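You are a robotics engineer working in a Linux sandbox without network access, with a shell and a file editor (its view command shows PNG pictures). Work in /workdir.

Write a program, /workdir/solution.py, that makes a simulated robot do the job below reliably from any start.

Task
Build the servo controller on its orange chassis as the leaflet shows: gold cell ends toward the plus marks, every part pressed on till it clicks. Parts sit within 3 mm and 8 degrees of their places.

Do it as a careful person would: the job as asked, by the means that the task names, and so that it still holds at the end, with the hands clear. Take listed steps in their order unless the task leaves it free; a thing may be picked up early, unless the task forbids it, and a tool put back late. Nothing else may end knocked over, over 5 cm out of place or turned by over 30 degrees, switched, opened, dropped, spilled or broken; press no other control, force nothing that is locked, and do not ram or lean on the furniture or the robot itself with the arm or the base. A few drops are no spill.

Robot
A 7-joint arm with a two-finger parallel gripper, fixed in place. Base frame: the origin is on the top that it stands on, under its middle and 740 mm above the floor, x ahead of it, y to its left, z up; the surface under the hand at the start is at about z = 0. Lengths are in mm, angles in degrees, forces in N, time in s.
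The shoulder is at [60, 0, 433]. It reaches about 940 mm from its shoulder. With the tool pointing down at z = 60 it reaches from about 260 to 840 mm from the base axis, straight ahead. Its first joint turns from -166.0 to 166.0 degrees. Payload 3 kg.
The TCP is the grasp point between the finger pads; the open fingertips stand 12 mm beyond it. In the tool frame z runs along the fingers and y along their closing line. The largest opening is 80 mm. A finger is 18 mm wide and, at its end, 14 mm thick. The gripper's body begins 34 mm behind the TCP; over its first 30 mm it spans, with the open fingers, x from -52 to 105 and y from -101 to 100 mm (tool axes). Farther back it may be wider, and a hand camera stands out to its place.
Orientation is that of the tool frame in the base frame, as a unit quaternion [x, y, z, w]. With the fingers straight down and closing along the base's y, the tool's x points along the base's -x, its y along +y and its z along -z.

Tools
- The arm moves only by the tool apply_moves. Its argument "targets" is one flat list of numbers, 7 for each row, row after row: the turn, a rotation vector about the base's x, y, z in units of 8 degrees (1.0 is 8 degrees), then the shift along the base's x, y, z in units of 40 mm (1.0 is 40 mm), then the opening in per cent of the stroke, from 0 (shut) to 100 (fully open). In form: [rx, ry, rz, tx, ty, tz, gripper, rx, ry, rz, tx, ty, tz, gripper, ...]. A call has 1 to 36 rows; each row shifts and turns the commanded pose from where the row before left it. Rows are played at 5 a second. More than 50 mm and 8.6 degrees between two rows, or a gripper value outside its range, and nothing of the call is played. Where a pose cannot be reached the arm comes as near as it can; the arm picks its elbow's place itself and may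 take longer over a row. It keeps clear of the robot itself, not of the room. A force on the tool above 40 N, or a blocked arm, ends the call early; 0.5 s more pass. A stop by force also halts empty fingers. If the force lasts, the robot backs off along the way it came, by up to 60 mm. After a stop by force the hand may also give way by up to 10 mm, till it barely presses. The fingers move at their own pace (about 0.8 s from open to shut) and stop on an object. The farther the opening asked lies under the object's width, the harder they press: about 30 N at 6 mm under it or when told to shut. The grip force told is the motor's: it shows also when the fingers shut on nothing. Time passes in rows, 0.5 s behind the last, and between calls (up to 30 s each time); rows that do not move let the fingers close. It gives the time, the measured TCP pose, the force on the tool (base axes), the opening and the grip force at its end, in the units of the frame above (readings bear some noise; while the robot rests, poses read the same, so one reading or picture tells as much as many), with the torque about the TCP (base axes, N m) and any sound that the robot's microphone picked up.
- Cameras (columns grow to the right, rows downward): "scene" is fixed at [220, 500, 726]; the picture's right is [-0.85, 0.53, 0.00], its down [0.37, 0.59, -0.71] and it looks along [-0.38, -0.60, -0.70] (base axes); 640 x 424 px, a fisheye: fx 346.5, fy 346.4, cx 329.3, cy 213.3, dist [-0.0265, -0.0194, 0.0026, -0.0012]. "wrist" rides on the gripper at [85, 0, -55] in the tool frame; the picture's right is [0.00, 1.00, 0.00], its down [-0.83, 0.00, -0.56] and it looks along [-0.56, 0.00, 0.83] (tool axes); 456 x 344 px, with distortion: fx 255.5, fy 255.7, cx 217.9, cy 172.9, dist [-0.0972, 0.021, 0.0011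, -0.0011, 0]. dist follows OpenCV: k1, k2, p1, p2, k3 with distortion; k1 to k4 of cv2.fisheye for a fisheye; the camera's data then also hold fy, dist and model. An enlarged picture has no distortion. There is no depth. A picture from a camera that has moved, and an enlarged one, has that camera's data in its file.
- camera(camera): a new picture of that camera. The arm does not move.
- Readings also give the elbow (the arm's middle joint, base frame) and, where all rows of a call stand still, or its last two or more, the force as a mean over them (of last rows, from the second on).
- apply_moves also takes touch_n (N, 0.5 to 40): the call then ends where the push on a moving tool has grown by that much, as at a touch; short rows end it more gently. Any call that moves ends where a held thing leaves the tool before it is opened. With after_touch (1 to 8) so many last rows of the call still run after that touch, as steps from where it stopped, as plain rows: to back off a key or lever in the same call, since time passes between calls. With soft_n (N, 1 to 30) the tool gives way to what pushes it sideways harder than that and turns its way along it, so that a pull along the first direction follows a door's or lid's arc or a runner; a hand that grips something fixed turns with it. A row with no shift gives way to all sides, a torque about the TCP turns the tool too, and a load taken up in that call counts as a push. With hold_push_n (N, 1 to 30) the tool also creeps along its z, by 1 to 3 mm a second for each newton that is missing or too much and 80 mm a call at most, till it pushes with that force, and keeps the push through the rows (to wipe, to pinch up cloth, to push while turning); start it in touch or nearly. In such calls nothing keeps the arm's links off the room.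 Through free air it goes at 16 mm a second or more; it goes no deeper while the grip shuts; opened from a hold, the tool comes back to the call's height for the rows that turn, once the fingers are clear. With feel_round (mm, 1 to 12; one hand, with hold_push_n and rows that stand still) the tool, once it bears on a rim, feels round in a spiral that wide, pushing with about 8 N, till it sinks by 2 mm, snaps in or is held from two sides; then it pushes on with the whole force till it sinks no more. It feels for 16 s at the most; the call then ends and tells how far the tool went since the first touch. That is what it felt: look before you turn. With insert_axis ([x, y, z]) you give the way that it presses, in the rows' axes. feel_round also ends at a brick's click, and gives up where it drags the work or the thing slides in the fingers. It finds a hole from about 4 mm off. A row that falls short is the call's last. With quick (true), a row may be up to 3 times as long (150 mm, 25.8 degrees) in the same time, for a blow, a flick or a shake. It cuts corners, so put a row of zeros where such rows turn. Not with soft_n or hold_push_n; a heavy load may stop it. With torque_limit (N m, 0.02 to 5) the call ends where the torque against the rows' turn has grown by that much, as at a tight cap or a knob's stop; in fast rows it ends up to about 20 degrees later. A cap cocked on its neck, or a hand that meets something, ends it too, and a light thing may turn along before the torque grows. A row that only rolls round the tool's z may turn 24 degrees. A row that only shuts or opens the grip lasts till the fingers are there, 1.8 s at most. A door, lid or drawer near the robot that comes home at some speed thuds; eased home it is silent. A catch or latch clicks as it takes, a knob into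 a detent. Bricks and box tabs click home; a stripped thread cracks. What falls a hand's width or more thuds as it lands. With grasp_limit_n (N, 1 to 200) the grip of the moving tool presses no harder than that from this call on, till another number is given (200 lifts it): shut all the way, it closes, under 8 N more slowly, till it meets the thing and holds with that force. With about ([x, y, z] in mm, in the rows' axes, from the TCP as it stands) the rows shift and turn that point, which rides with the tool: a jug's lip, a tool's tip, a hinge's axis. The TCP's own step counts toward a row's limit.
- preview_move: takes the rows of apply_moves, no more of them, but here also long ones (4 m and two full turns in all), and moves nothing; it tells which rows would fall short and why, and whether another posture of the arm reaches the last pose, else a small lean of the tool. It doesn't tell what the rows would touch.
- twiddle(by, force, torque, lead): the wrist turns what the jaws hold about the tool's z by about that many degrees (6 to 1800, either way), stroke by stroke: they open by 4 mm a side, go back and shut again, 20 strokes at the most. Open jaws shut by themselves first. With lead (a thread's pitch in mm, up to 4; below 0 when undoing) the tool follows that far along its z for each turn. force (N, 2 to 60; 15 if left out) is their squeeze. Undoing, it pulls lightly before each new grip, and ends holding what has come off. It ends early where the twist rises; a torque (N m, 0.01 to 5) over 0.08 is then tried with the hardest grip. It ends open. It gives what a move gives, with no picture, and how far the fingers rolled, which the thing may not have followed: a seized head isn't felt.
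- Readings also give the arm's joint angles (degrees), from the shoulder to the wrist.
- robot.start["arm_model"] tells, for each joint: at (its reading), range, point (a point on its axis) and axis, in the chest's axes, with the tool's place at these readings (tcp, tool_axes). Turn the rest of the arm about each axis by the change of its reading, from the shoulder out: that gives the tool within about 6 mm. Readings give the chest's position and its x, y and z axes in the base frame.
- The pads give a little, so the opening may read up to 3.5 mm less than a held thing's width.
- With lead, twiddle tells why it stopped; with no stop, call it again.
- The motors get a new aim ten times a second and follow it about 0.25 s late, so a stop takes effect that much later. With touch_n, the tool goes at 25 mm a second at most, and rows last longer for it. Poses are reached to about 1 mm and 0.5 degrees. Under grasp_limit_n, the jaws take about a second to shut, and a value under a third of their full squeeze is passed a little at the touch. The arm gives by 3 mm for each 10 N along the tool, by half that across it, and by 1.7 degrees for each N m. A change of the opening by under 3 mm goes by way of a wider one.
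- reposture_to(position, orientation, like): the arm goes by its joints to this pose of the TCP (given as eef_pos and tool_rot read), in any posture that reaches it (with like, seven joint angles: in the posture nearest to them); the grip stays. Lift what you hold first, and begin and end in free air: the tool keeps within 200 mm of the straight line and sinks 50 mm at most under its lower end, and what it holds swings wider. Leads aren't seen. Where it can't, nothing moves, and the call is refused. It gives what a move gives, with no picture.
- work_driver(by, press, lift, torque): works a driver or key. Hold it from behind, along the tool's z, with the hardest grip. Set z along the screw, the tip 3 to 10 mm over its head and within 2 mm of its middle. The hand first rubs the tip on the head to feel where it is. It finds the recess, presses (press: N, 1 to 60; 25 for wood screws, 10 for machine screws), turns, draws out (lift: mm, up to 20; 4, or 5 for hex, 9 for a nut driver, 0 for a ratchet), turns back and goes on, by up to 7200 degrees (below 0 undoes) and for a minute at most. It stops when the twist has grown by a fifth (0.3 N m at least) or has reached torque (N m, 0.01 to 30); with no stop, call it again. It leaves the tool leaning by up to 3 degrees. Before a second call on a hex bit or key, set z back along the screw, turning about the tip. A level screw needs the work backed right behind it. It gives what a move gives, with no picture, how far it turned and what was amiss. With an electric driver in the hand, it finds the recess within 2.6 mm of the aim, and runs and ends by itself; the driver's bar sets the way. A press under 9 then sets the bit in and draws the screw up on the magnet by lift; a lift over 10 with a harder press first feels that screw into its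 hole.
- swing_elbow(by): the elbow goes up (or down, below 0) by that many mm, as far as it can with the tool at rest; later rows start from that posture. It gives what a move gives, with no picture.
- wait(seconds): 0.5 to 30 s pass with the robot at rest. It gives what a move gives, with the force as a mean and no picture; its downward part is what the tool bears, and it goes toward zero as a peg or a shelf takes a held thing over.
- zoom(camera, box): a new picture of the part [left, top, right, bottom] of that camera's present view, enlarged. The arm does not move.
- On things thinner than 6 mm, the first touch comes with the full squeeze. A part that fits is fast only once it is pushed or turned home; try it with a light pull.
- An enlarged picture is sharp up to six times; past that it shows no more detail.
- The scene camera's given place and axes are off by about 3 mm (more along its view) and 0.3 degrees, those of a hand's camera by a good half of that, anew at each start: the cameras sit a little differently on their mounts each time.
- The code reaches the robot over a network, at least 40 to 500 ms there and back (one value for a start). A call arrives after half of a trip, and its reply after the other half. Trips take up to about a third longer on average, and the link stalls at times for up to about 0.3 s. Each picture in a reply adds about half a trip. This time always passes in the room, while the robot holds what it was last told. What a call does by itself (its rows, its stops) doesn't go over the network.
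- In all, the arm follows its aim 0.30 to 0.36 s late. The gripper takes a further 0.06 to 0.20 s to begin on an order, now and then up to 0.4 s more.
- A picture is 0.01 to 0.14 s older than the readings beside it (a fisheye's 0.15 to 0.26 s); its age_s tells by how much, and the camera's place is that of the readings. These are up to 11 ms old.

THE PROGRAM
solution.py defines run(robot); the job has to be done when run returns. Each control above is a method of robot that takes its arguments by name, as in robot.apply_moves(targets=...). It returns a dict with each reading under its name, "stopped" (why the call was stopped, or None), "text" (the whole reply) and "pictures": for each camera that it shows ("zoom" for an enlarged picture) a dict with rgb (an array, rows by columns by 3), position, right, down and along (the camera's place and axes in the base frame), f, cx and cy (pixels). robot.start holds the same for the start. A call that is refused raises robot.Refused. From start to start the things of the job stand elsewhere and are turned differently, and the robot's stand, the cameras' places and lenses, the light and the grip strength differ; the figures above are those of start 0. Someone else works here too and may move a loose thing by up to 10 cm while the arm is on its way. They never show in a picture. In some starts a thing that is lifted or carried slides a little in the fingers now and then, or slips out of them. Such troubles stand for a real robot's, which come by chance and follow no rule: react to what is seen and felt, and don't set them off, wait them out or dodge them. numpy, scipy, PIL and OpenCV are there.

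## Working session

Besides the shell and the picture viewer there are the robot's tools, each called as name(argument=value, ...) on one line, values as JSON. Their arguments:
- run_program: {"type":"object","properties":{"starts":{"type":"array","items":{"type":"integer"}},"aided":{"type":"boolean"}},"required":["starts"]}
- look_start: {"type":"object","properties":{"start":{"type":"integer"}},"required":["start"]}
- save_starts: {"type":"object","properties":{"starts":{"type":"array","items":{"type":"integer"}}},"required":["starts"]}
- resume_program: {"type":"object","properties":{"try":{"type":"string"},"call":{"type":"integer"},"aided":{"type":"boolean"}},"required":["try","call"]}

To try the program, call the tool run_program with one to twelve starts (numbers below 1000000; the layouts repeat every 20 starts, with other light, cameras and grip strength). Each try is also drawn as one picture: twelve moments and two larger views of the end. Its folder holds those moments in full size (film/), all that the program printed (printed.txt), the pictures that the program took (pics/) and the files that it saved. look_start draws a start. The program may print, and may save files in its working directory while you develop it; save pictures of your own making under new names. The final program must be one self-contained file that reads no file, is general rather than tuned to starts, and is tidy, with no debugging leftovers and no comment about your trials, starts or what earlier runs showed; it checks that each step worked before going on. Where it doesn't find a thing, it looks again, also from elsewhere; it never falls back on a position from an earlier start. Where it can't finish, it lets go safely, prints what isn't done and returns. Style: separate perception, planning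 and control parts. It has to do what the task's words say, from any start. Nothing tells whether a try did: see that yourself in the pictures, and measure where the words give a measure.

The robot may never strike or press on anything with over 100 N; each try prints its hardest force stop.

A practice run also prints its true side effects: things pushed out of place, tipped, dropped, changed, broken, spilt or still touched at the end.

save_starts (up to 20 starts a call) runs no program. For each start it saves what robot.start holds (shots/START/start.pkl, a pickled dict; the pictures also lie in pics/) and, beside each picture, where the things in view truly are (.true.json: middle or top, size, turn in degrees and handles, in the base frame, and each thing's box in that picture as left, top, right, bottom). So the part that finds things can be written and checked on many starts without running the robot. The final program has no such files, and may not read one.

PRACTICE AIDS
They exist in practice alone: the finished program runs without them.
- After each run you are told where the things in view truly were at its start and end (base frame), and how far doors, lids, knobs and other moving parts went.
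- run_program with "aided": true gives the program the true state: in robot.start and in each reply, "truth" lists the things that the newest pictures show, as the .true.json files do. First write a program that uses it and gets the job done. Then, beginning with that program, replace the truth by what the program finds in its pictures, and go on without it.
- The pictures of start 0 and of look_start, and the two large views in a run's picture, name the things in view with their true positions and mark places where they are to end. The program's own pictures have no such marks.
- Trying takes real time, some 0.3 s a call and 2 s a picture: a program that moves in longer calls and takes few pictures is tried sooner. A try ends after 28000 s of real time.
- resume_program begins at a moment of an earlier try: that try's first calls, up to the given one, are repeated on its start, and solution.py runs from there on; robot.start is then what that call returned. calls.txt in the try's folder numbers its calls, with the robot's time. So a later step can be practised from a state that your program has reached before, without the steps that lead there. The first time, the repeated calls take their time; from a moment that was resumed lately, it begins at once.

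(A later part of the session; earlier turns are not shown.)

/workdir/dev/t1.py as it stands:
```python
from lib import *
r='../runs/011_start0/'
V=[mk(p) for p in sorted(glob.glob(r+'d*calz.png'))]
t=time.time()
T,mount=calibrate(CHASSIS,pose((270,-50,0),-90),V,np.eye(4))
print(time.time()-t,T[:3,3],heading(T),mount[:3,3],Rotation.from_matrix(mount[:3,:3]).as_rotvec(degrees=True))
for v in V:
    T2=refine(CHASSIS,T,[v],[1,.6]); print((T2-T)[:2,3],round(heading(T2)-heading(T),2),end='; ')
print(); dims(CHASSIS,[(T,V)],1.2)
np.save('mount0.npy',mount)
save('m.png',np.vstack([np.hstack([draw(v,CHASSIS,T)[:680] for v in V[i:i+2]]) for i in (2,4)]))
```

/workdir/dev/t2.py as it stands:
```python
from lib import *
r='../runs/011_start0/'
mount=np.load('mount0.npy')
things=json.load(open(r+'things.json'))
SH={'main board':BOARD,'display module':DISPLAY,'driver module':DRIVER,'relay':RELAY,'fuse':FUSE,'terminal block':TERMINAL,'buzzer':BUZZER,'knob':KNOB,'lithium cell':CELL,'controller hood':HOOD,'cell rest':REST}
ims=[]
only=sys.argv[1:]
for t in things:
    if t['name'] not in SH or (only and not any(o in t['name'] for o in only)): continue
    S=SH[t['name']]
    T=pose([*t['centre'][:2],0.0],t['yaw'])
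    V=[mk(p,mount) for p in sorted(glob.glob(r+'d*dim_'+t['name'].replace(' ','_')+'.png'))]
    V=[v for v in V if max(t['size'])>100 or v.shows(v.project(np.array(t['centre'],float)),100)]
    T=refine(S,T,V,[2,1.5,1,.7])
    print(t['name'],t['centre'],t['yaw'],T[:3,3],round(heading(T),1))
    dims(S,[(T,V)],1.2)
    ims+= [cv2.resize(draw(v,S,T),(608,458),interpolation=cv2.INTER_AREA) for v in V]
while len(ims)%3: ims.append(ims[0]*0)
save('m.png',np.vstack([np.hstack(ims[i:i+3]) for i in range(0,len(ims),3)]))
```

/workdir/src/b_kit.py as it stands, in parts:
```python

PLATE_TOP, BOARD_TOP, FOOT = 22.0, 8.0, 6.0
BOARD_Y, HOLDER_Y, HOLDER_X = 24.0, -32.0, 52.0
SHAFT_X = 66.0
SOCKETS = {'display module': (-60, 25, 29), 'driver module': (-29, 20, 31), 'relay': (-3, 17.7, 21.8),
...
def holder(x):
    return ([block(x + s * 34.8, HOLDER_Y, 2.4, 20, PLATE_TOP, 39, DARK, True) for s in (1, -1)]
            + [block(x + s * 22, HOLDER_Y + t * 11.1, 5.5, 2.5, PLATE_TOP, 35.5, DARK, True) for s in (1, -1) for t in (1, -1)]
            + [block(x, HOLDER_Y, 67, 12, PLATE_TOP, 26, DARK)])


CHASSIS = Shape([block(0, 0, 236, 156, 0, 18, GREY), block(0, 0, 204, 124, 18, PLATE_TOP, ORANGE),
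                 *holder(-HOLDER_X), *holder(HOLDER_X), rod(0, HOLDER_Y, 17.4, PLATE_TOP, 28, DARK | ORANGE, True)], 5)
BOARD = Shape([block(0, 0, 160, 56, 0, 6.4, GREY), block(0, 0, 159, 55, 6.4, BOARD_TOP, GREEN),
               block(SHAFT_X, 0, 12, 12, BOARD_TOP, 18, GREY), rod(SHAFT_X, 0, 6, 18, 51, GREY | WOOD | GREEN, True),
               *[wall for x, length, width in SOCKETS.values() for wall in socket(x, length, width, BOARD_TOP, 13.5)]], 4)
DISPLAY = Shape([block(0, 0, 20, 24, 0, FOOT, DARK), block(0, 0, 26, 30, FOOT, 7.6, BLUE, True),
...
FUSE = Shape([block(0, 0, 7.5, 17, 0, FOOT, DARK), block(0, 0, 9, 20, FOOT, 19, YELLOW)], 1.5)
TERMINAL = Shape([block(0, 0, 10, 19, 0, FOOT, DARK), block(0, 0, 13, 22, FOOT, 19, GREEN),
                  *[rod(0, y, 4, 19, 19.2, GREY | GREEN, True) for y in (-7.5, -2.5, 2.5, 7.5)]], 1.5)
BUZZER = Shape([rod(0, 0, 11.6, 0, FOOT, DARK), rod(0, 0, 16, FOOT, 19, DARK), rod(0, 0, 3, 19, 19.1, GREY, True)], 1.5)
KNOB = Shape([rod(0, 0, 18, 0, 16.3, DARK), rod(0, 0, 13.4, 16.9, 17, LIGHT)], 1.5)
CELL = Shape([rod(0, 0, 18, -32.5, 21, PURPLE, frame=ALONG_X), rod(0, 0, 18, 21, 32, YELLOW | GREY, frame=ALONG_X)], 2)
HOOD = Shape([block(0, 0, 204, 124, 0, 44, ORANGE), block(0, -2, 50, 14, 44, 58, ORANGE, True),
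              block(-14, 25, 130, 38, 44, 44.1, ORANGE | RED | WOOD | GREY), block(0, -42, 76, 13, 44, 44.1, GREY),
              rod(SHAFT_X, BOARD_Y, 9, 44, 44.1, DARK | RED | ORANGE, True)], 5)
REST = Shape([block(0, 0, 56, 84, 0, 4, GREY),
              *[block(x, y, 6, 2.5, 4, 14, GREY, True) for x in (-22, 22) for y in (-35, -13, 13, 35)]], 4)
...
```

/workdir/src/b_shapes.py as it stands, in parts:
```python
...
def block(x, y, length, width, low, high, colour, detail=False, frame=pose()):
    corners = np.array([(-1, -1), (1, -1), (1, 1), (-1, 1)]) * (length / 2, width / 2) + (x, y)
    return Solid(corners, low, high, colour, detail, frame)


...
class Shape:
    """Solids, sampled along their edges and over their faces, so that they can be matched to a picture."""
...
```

View /workdir/dev/m.png

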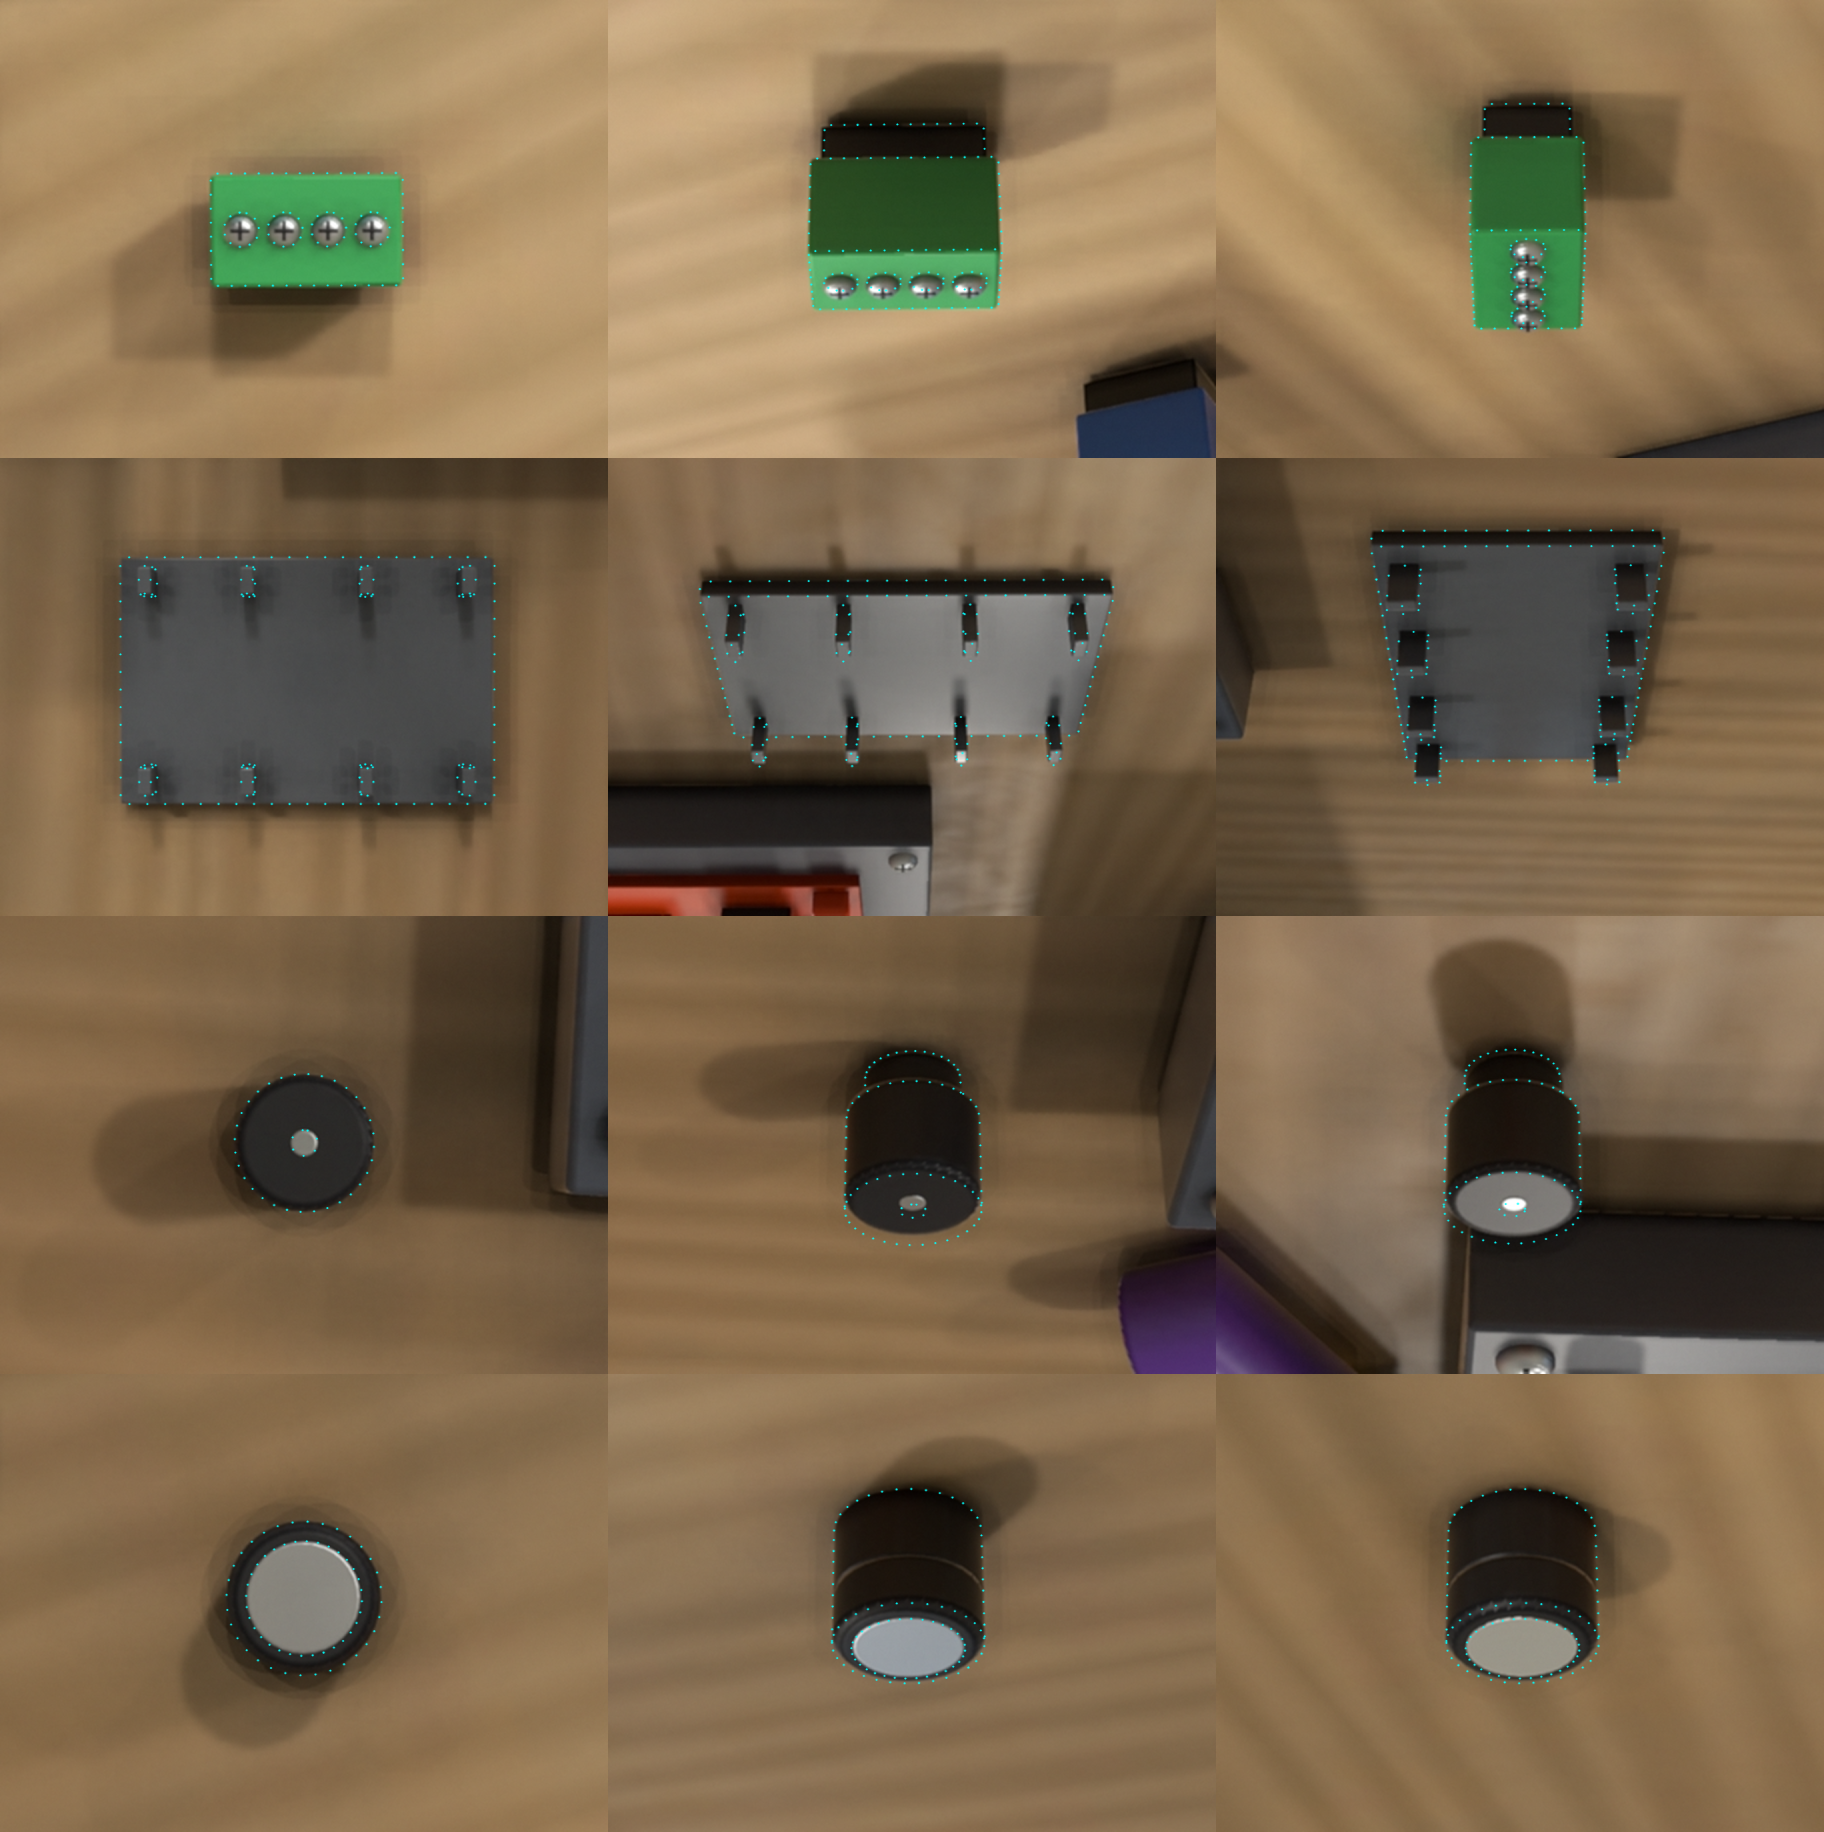

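```bash
cd /workdir/dev; python t2.py hood board
```

```text
main board [319.0, 287.0, 26.0] -163.0 [320.23 287.94   0.  ] -163.4
   0 x--80.0>-79.80 x+80.0>79.86 y--28.0>-27.75 y+28.0>27.49 z-0.0>-0.08 z+6.4>7.11
   1 x--79.5>-79.39 x+79.5>79.55 y--27.5>-27.59 y+27.5>27.34 z-6.4>7.22 z+8.0>8.34
   2 x-60.0>60.31 y--6.0>-5.92 y+6.0>6.12 z-8.0>7.11
   3 z-18.0>18.23 z+51.0>51.01 r3.0>2.92 cx66.0>66.99 cy0.0>-0.01
   4 x--49.5>-49.84 x+-47.5>-48.02 y--14.5>-14.34 y+14.5>14.56 z-8.0>7.48 z+13.5>13.70
   5 x--72.5>-72.76 x+-70.5>-70.80 y--14.5>-14.09 y+14.5>14.44 z-8.0>7.93 z+13.5>13.74
   6 y-12.5>12.58 y+14.5>14.63 z-8.0>7.80 z+13.5>13.63
   7 x--71.5>-70.94 x+-48.5>-48.12 y--14.5>-14.34 y+-12.5>-12.26 z-8.0>8.14 z+13.5>13.56
   8 x--21.0>-21.14 x+-19.0>-19.27 y--15.5>-15.21 y+15.5>15.48 z-8.0>7.92 z+13.5>13.72
   9 x--39.0>-38.93 x+-37.0>-37.09 y--15.5>-15.14 y+15.5>15.43 z-8.0>7.84 z+13.5>13.70
   10 x--38.0>-38.42 x+-20.0>-19.49 y-13.5>13.55 y+15.5>15.55 z-8.0>7.64 z+13.5>13.75
   11 x--38.0>-37.34 x+-20.0>-19.51 y--15.5>-15.28 y+-13.5>-13.35 z-8.0>8.36 z+13.5>13.79
   12 x-3.8>3.95 x+5.8>5.70 y--10.9>-10.98 y+10.9>11.09 z-8.0>7.55 z+13.5>13.88
   13 x--11.8>-11.77 x+-9.8>-10.11 y--10.9>-10.59 y+10.9>10.86 z-8.0>7.92 z+13.5>13.84
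   14 x--10.8>-11.47 x+4.8>5.74 y-8.9>8.92 y+10.9>11.06 z+13.5>13.68
   15 x--10.8>-10.23 x+4.8>4.06 y--10.9>-10.90 y+-8.9>-8.68 z-8.0>7.44 z+13.5>13.67
   16 x-23.2>23.40 x+25.2>25.09 y--10.9>-10.81 y+10.9>11.07 z-8.0>8.07 z+13.5>13.88
   17 x-12.8>13.05 x+14.8>14.69 y--10.9>-10.53 y+10.9>10.87 z+13.5>13.93
   18 x-13.8>13.00 x+24.2>24.99 y-8.9>8.97 y+10.9>11.04 z-8.0>8.18 z+13.5>13.79
   19 x+24.2>23.55 y--10.9>-10.89 y+-8.9>-8.83 z-8.0>7.29
   20 x-47.1>47.17 x+49.1>48.68 y--12.2>-12.20 y+12.2>12.31 z-8.0>8.14 z+13.5>14.04
   21 x-33.9>33.84 x+35.9>35.27 y--12.2>-11.90 y+12.2>12.19 z-8.0>8.18 z+13.5>14.03
   22 x-34.9>35.13 x+48.1>48.44 y-10.2>10.34 y+12.2>12.49 z-8.0>8.20 z+13.5>13.94
   23 x+48.1>47.18 y--12.2>-12.15 y+-10.2>-10.09 z+13.5>13.91
controller hood [369.0, -402.0, 29.0] 153.0 [ 368.25 -401.63    0.  ] 152.6
   0 x--102.0>-102.01 x+102.0>102.91 y--62.0>-61.66 y+62.0>61.47 z+44.0>43.27
   1 x+25.0>25.65 y+5.0>4.90 z+58.0>58.35
   2 x--79.0>-78.21 x+51.0>50.66 y-6.0>5.61 y+44.0>43.28
   3 x+38.0>37.07 y--48.5>-48.20 y+-35.5>-35.17 z+44.1>43.72
   4 r4.5>4.53 cy24.0>24.15
```

View /workdir/dev/m.png

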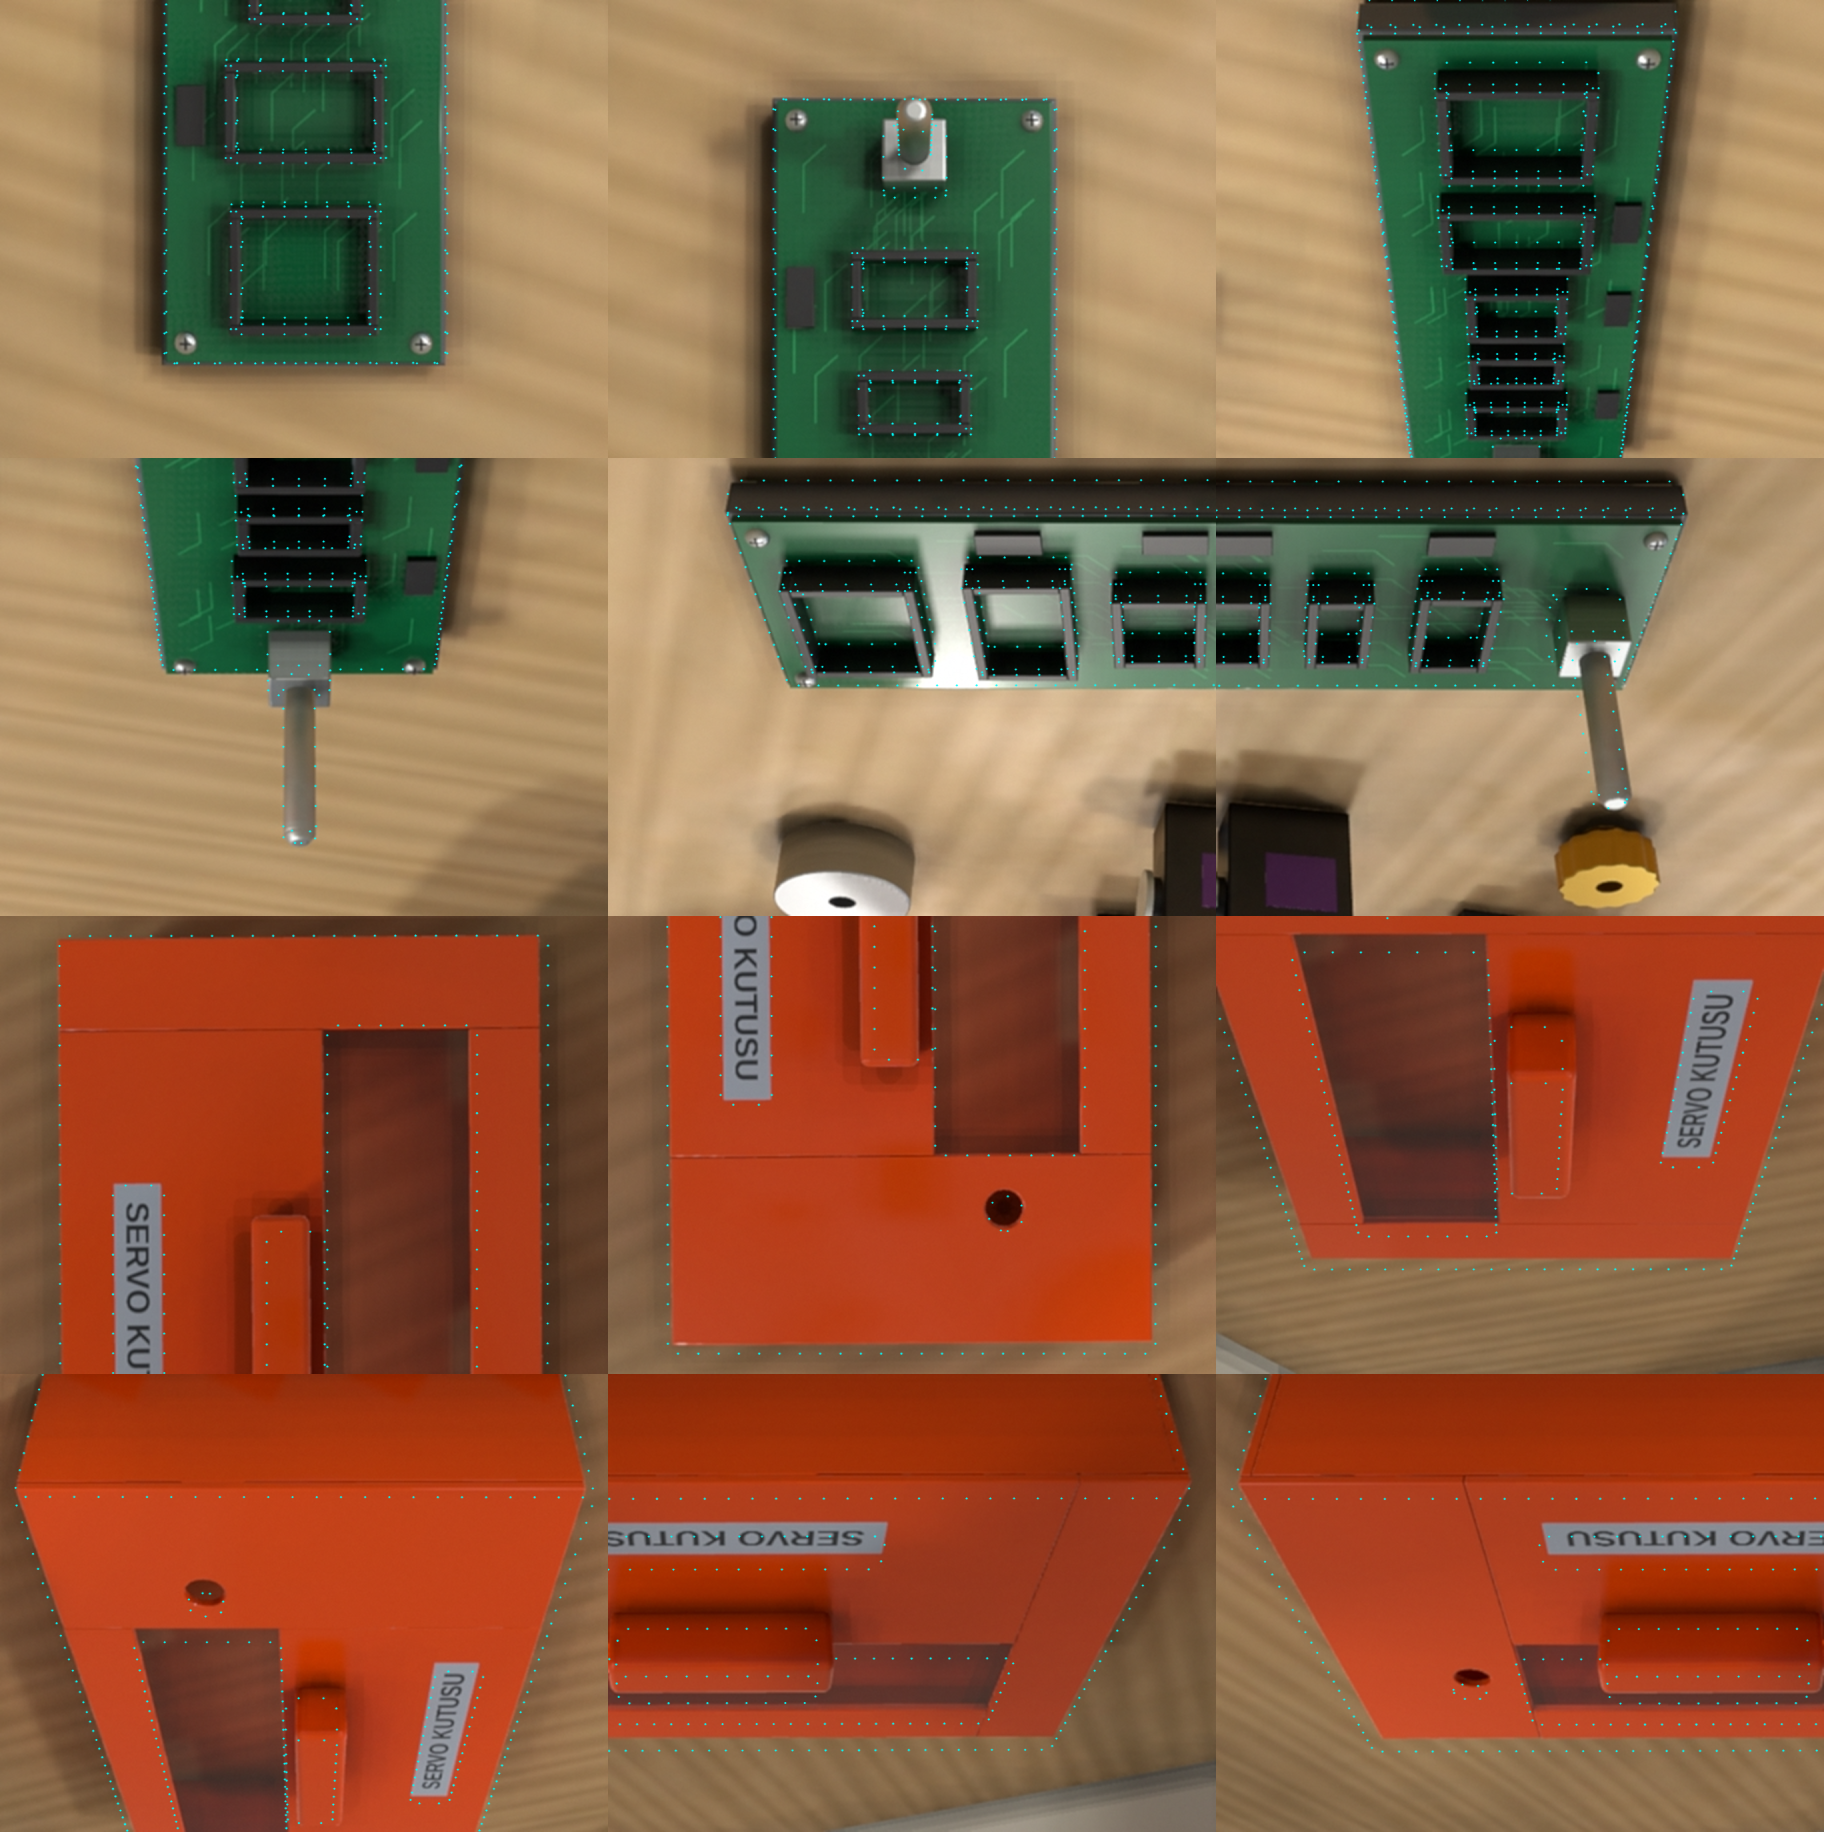

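```bash
cd /workdir/dev; python - <<'E'
s=open('../src/b_kit.py').read()
s=s.replace("SHAFT_X = 66.0","SHAFT_X = 67.0\nHOOD_TOP = 40.0")
s=s.replace("PLATE_TOP, BOARD_TOP, FOOT = 22.0, 8.0, 6.0","PLATE_TOP, BOARD_TOP, FOOT = 23.0, 9.0, 6.0")
a=s.index("HOOD = Shape");b=s.index("REST = Shape")
s=s[:a]+'''HOOD = Shape([block(0, 0, 204, 124, 0, HOOD_TOP, ORANGE), block(0, -4, 52, 14, HOOD_TOP, 58, ORANGE, True),
              block(-13, 25, 130, 38, HOOD_TOP, 40.1, ORANGE | RED | WOOD | GREY), block(0, -42, 76, 13, HOOD_TOP, 40.1, GREY),
              rod(SHAFT_X, BOARD_Y, 9, HOOD_TOP, 40.1, DARK | RED | ORANGE, True)], 5)
'''+s[b:]
s=s.replace("block(0, 0, 160, 56, 0, 6.4, GREY), block(0, 0, 159, 55, 6.4, BOARD_TOP, GREEN)","block(0, 0, 160, 56, 0, 8, GREY), block(0, 0, 159, 55, 8, BOARD_TOP, GREEN)")
s=s.replace("BOARD_TOP, 13.5)","BOARD_TOP, 14)")
s=s.replace("rod(0, 0, 16, FOOT, 19, DARK), rod(0, 0, 3, 19, 19.1, GREY, True)","rod(0, 0, 16, FOOT, 17.8, DARK), rod(0, 0, 3, 18, 18.1, GREY, True)")
s=s.replace("rod(0, 0, 18, 0, 16.3, DARK), rod(0, 0, 13.4, 16.9, 17, LIGHT)","rod(0, 0, 17.9, 0, 15.6, DARK), rod(0, 0, 13.2, 16.7, 16.8, LIGHT)")
s=s.replace("block(0, 0, 10, 19, 0, FOOT, DARK)","block(0, 0, 10.6, 19.6, 0, FOOT, DARK)")
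s=s.replace("block(0, 0, 236, 156, 0, 18, GREY), block(0, 0, 204, 124, 18, PLATE_TOP, ORANGE)","block(0, -4, 240, 156, 0, 20, GREY), block(0, 0, 204, 124, 20, PLATE_TOP, ORANGE)")
s=s.replace("PLATE_TOP, 39, DARK","PLATE_TOP, 39.5, DARK").replace("PLATE_TOP, 35.5, DARK","PLATE_TOP, 36, DARK").replace("PLATE_TOP, 26, DARK","PLATE_TOP, 26.5, DARK").replace("PLATE_TOP, 28, DARK | ORANGE","PLATE_TOP, 28.3, DARK | ORANGE")
open('../src/b_kit.py','w').write(s)
E
python t1.py; cp m.png m2.png;  python t2.py hood board cell | grep -v '^   [12][0-9] '
```

```text
1.3568885326385498 [270.65 -49.47  -0.23] -90.41473167396873 [0.33 0.92 0.37] [-0.04 -0.02  0.31]
[-0.05  0.07] 0.08; [-0.01  0.03] 0.01; [-0.06  0.11] 0.05; [ 0.04 -0.09] -0.02; [0.07 0.03] -0.04; [-0.05  0.04] 0.02; [ 0.05 -0.  ] 0.04; [ 0.02 -0.  ] 0.06; [-0.09 -0.05] 0.01; [-0.   -0.03] -0.05; 
   0 x--120.0>-119.72 x+120.0>120.05 y--82.0>-81.80 y+74.0>73.77 z+20.0>18.48
   1 x--102.0>-102.00 x+102.0>102.06 y--62.0>-62.04 y+62.0>62.03 z-20.0>19.85 z+23.0>22.92
   2 x--18.4>-18.62 x+-16.0>-16.21 y--42.0>-41.77 y+-22.0>-22.14 z+39.5>39.74
   3 x--88.0>-87.73 x+-85.6>-85.59 y--42.0>-41.83 y+-22.0>-22.21 z+39.5>39.66
   4 x--32.8>-32.79 x+-27.2>-27.25 y--22.1>-22.17 y+-19.6>-19.54
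   5 x--32.8>-32.71 x+-27.2>-27.21 y--44.4>-44.37 y+-41.9>-41.80
   6 x--76.8>-76.99 x+-71.2>-71.26 y--22.1>-22.18 y+-19.6>-19.62
   7 x--76.8>-76.71 x+-71.2>-71.26 y--44.4>-44.37 y+-41.9>-41.80 z+36.0>36.40
   8 x--85.5>-85.66 x+-18.5>-18.64 y--38.0>-37.87 y+-26.0>-26.29 z-23.0>23.10 z+26.5>26.71
   9 x-85.6>85.39 x+88.0>87.97 y--42.0>-41.74 y+-22.0>-22.14 z+39.5>39.26
   10 x-16.0>16.16 x+18.4>18.59 y--42.0>-41.74 y+-22.0>-22.11 z+39.5>39.64
   11 x-71.2>71.19 x+76.8>76.87 y--22.1>-22.31 y+-19.6>-19.43
   12 x-71.2>71.14 x+76.8>76.76 y--44.4>-44.31 y+-41.9>-41.76
   13 x-27.2>27.17 x+32.8>32.87 y--22.1>-22.37 y+-19.6>-19.56
   14 x-27.2>27.23 x+32.8>32.78 y--44.4>-44.36 y+-41.9>-41.77
   15 x+85.5>85.22 y--38.0>-37.83 y+-26.0>-26.14 z-23.0>23.46 z+26.5>26.59
   16 z-23.0>23.18 z+28.3>28.45 r8.7>8.81 cx-0.0>-0.05 cy-32.0>-32.06
main board [319.0, 287.0, 26.0] -163.0 [320.31 287.9    0.  ] -163.4
   0 x--80.0>-79.49 x+80.0>79.78 y--28.0>-27.70 y+28.0>27.30 z-0.0>-0.33 z+8.0>8.09
   1 x--79.5>-79.03 x+79.5>79.48 y--27.5>-27.19 y+27.5>27.13 z-8.0>8.02 z+9.0>9.14
   2 x-61.0>61.36 x+73.0>73.17 y--6.0>-6.01 y+6.0>6.04 z-9.0>9.37
   3 z-18.0>18.03 z+51.0>50.93 r3.0>2.93 cx67.0>67.11 cy0.0>0.01
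   4 x--49.5>-49.42 x+-47.5>-47.62 y--14.5>-14.26 y+14.5>14.42 z-9.0>9.47 z+14.0>15.01
   5 x--72.5>-72.33 x+-70.5>-70.67 y--14.5>-14.18 y+14.5>14.44 z-9.0>9.63 z+14.0>13.72
   6 y-12.5>12.54 y+14.5>14.55 z-9.0>9.19 z+14.0>13.67
   7 x+-48.5>-48.07 y--14.5>-14.36 y+-12.5>-12.26 z-9.0>8.32 z+14.0>13.57
   8 x--21.0>-20.92 x+-19.0>-19.14 y--15.5>-15.22 y+15.5>15.36 z-9.0>9.52 z+14.0>15.08
   9 x--39.0>-38.73 x+-37.0>-36.92 y--15.5>-15.19 y+15.5>15.36 z-9.0>9.58
lithium cell [397.0, 7.0, 9.0] -137.0 [398.34   8.01   0.  ] -137.3
   0 z--32.5>-31.30 z+21.0>21.00 r9.0>9.17
   1 z-21.0>21.00 z+32.0>32.00 r9.0>9.06
lithium cell [374.0, -137.0, 9.0] 117.0 [ 374.86 -137.72    0.  ] 116.6
   0 z--32.5>-31.47 z+21.0>21.07 r9.0>9.13
   1 z-21.0>21.12 z+32.0>31.87 r9.0>8.92
controller hood [369.0, -402.0, 29.0] 153.0 [ 369.54 -401.57    0.  ] 152.9
   0 x--102.0>-102.16 x+102.0>101.65 y--62.0>-61.75 y+62.0>62.22 z+40.0>39.65
   1 x--26.0>-26.44 x+26.0>26.83 y--11.0>-11.20 y+3.0>2.75 z-40.0>40.38 z+58.0>58.18
   2 x--78.0>-77.90 x+52.0>52.48 y-6.0>6.22 y+44.0>43.85 z+40.1>39.81
   3 x--38.0>-38.15 x+38.0>38.31 y--48.5>-47.88 y+-35.5>-35.33 z+40.1>40.07
   4 z+40.1>39.82 r4.5>4.62 cx67.0>66.84 cy24.0>24.07
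cell rest [195.0, -230.0, 7.0] -90.0 [ 195.93 -229.59    0.  ] -90.4
   0 x--28.0>-27.94 x+28.0>27.89 y--42.0>-41.81 y+42.0>41.87 z-0.0>0.02 z+4.0>3.57
   1 x--25.0>-24.93 x+-19.0>-19.33 y--36.2>-36.34 y+-33.8>-33.79 z+14.0>13.25
   2 x--25.0>-24.94 x+-19.0>-19.31 y--14.2>-14.15 y+-11.8>-11.71 z+14.0>13.38
   3 x--25.0>-24.96 x+-19.0>-19.38 y-11.8>11.59 y+14.2>14.15 z+14.0>13.29
   4 x--25.0>-24.91 x+-19.0>-19.40 y-33.8>33.64 y+36.2>36.45 z+14.0>13.29
   5 x-19.0>19.06 x+25.0>24.70 y--36.2>-36.36 y+-33.8>-33.73 z+14.0>13.29
   6 x-19.0>19.15 x+25.0>24.80 y--14.2>-14.21 y+-11.8>-11.76 z+14.0>13.43
   7 x-19.0>19.08 x+25.0>25.02 y-11.8>11.68 y+14.2>13.96
   8 x-19.0>19.11 x+25.0>25.07 y-33.8>33.69 y+36.2>36.35 z-4.0>3.73 z+14.0>13.37
```

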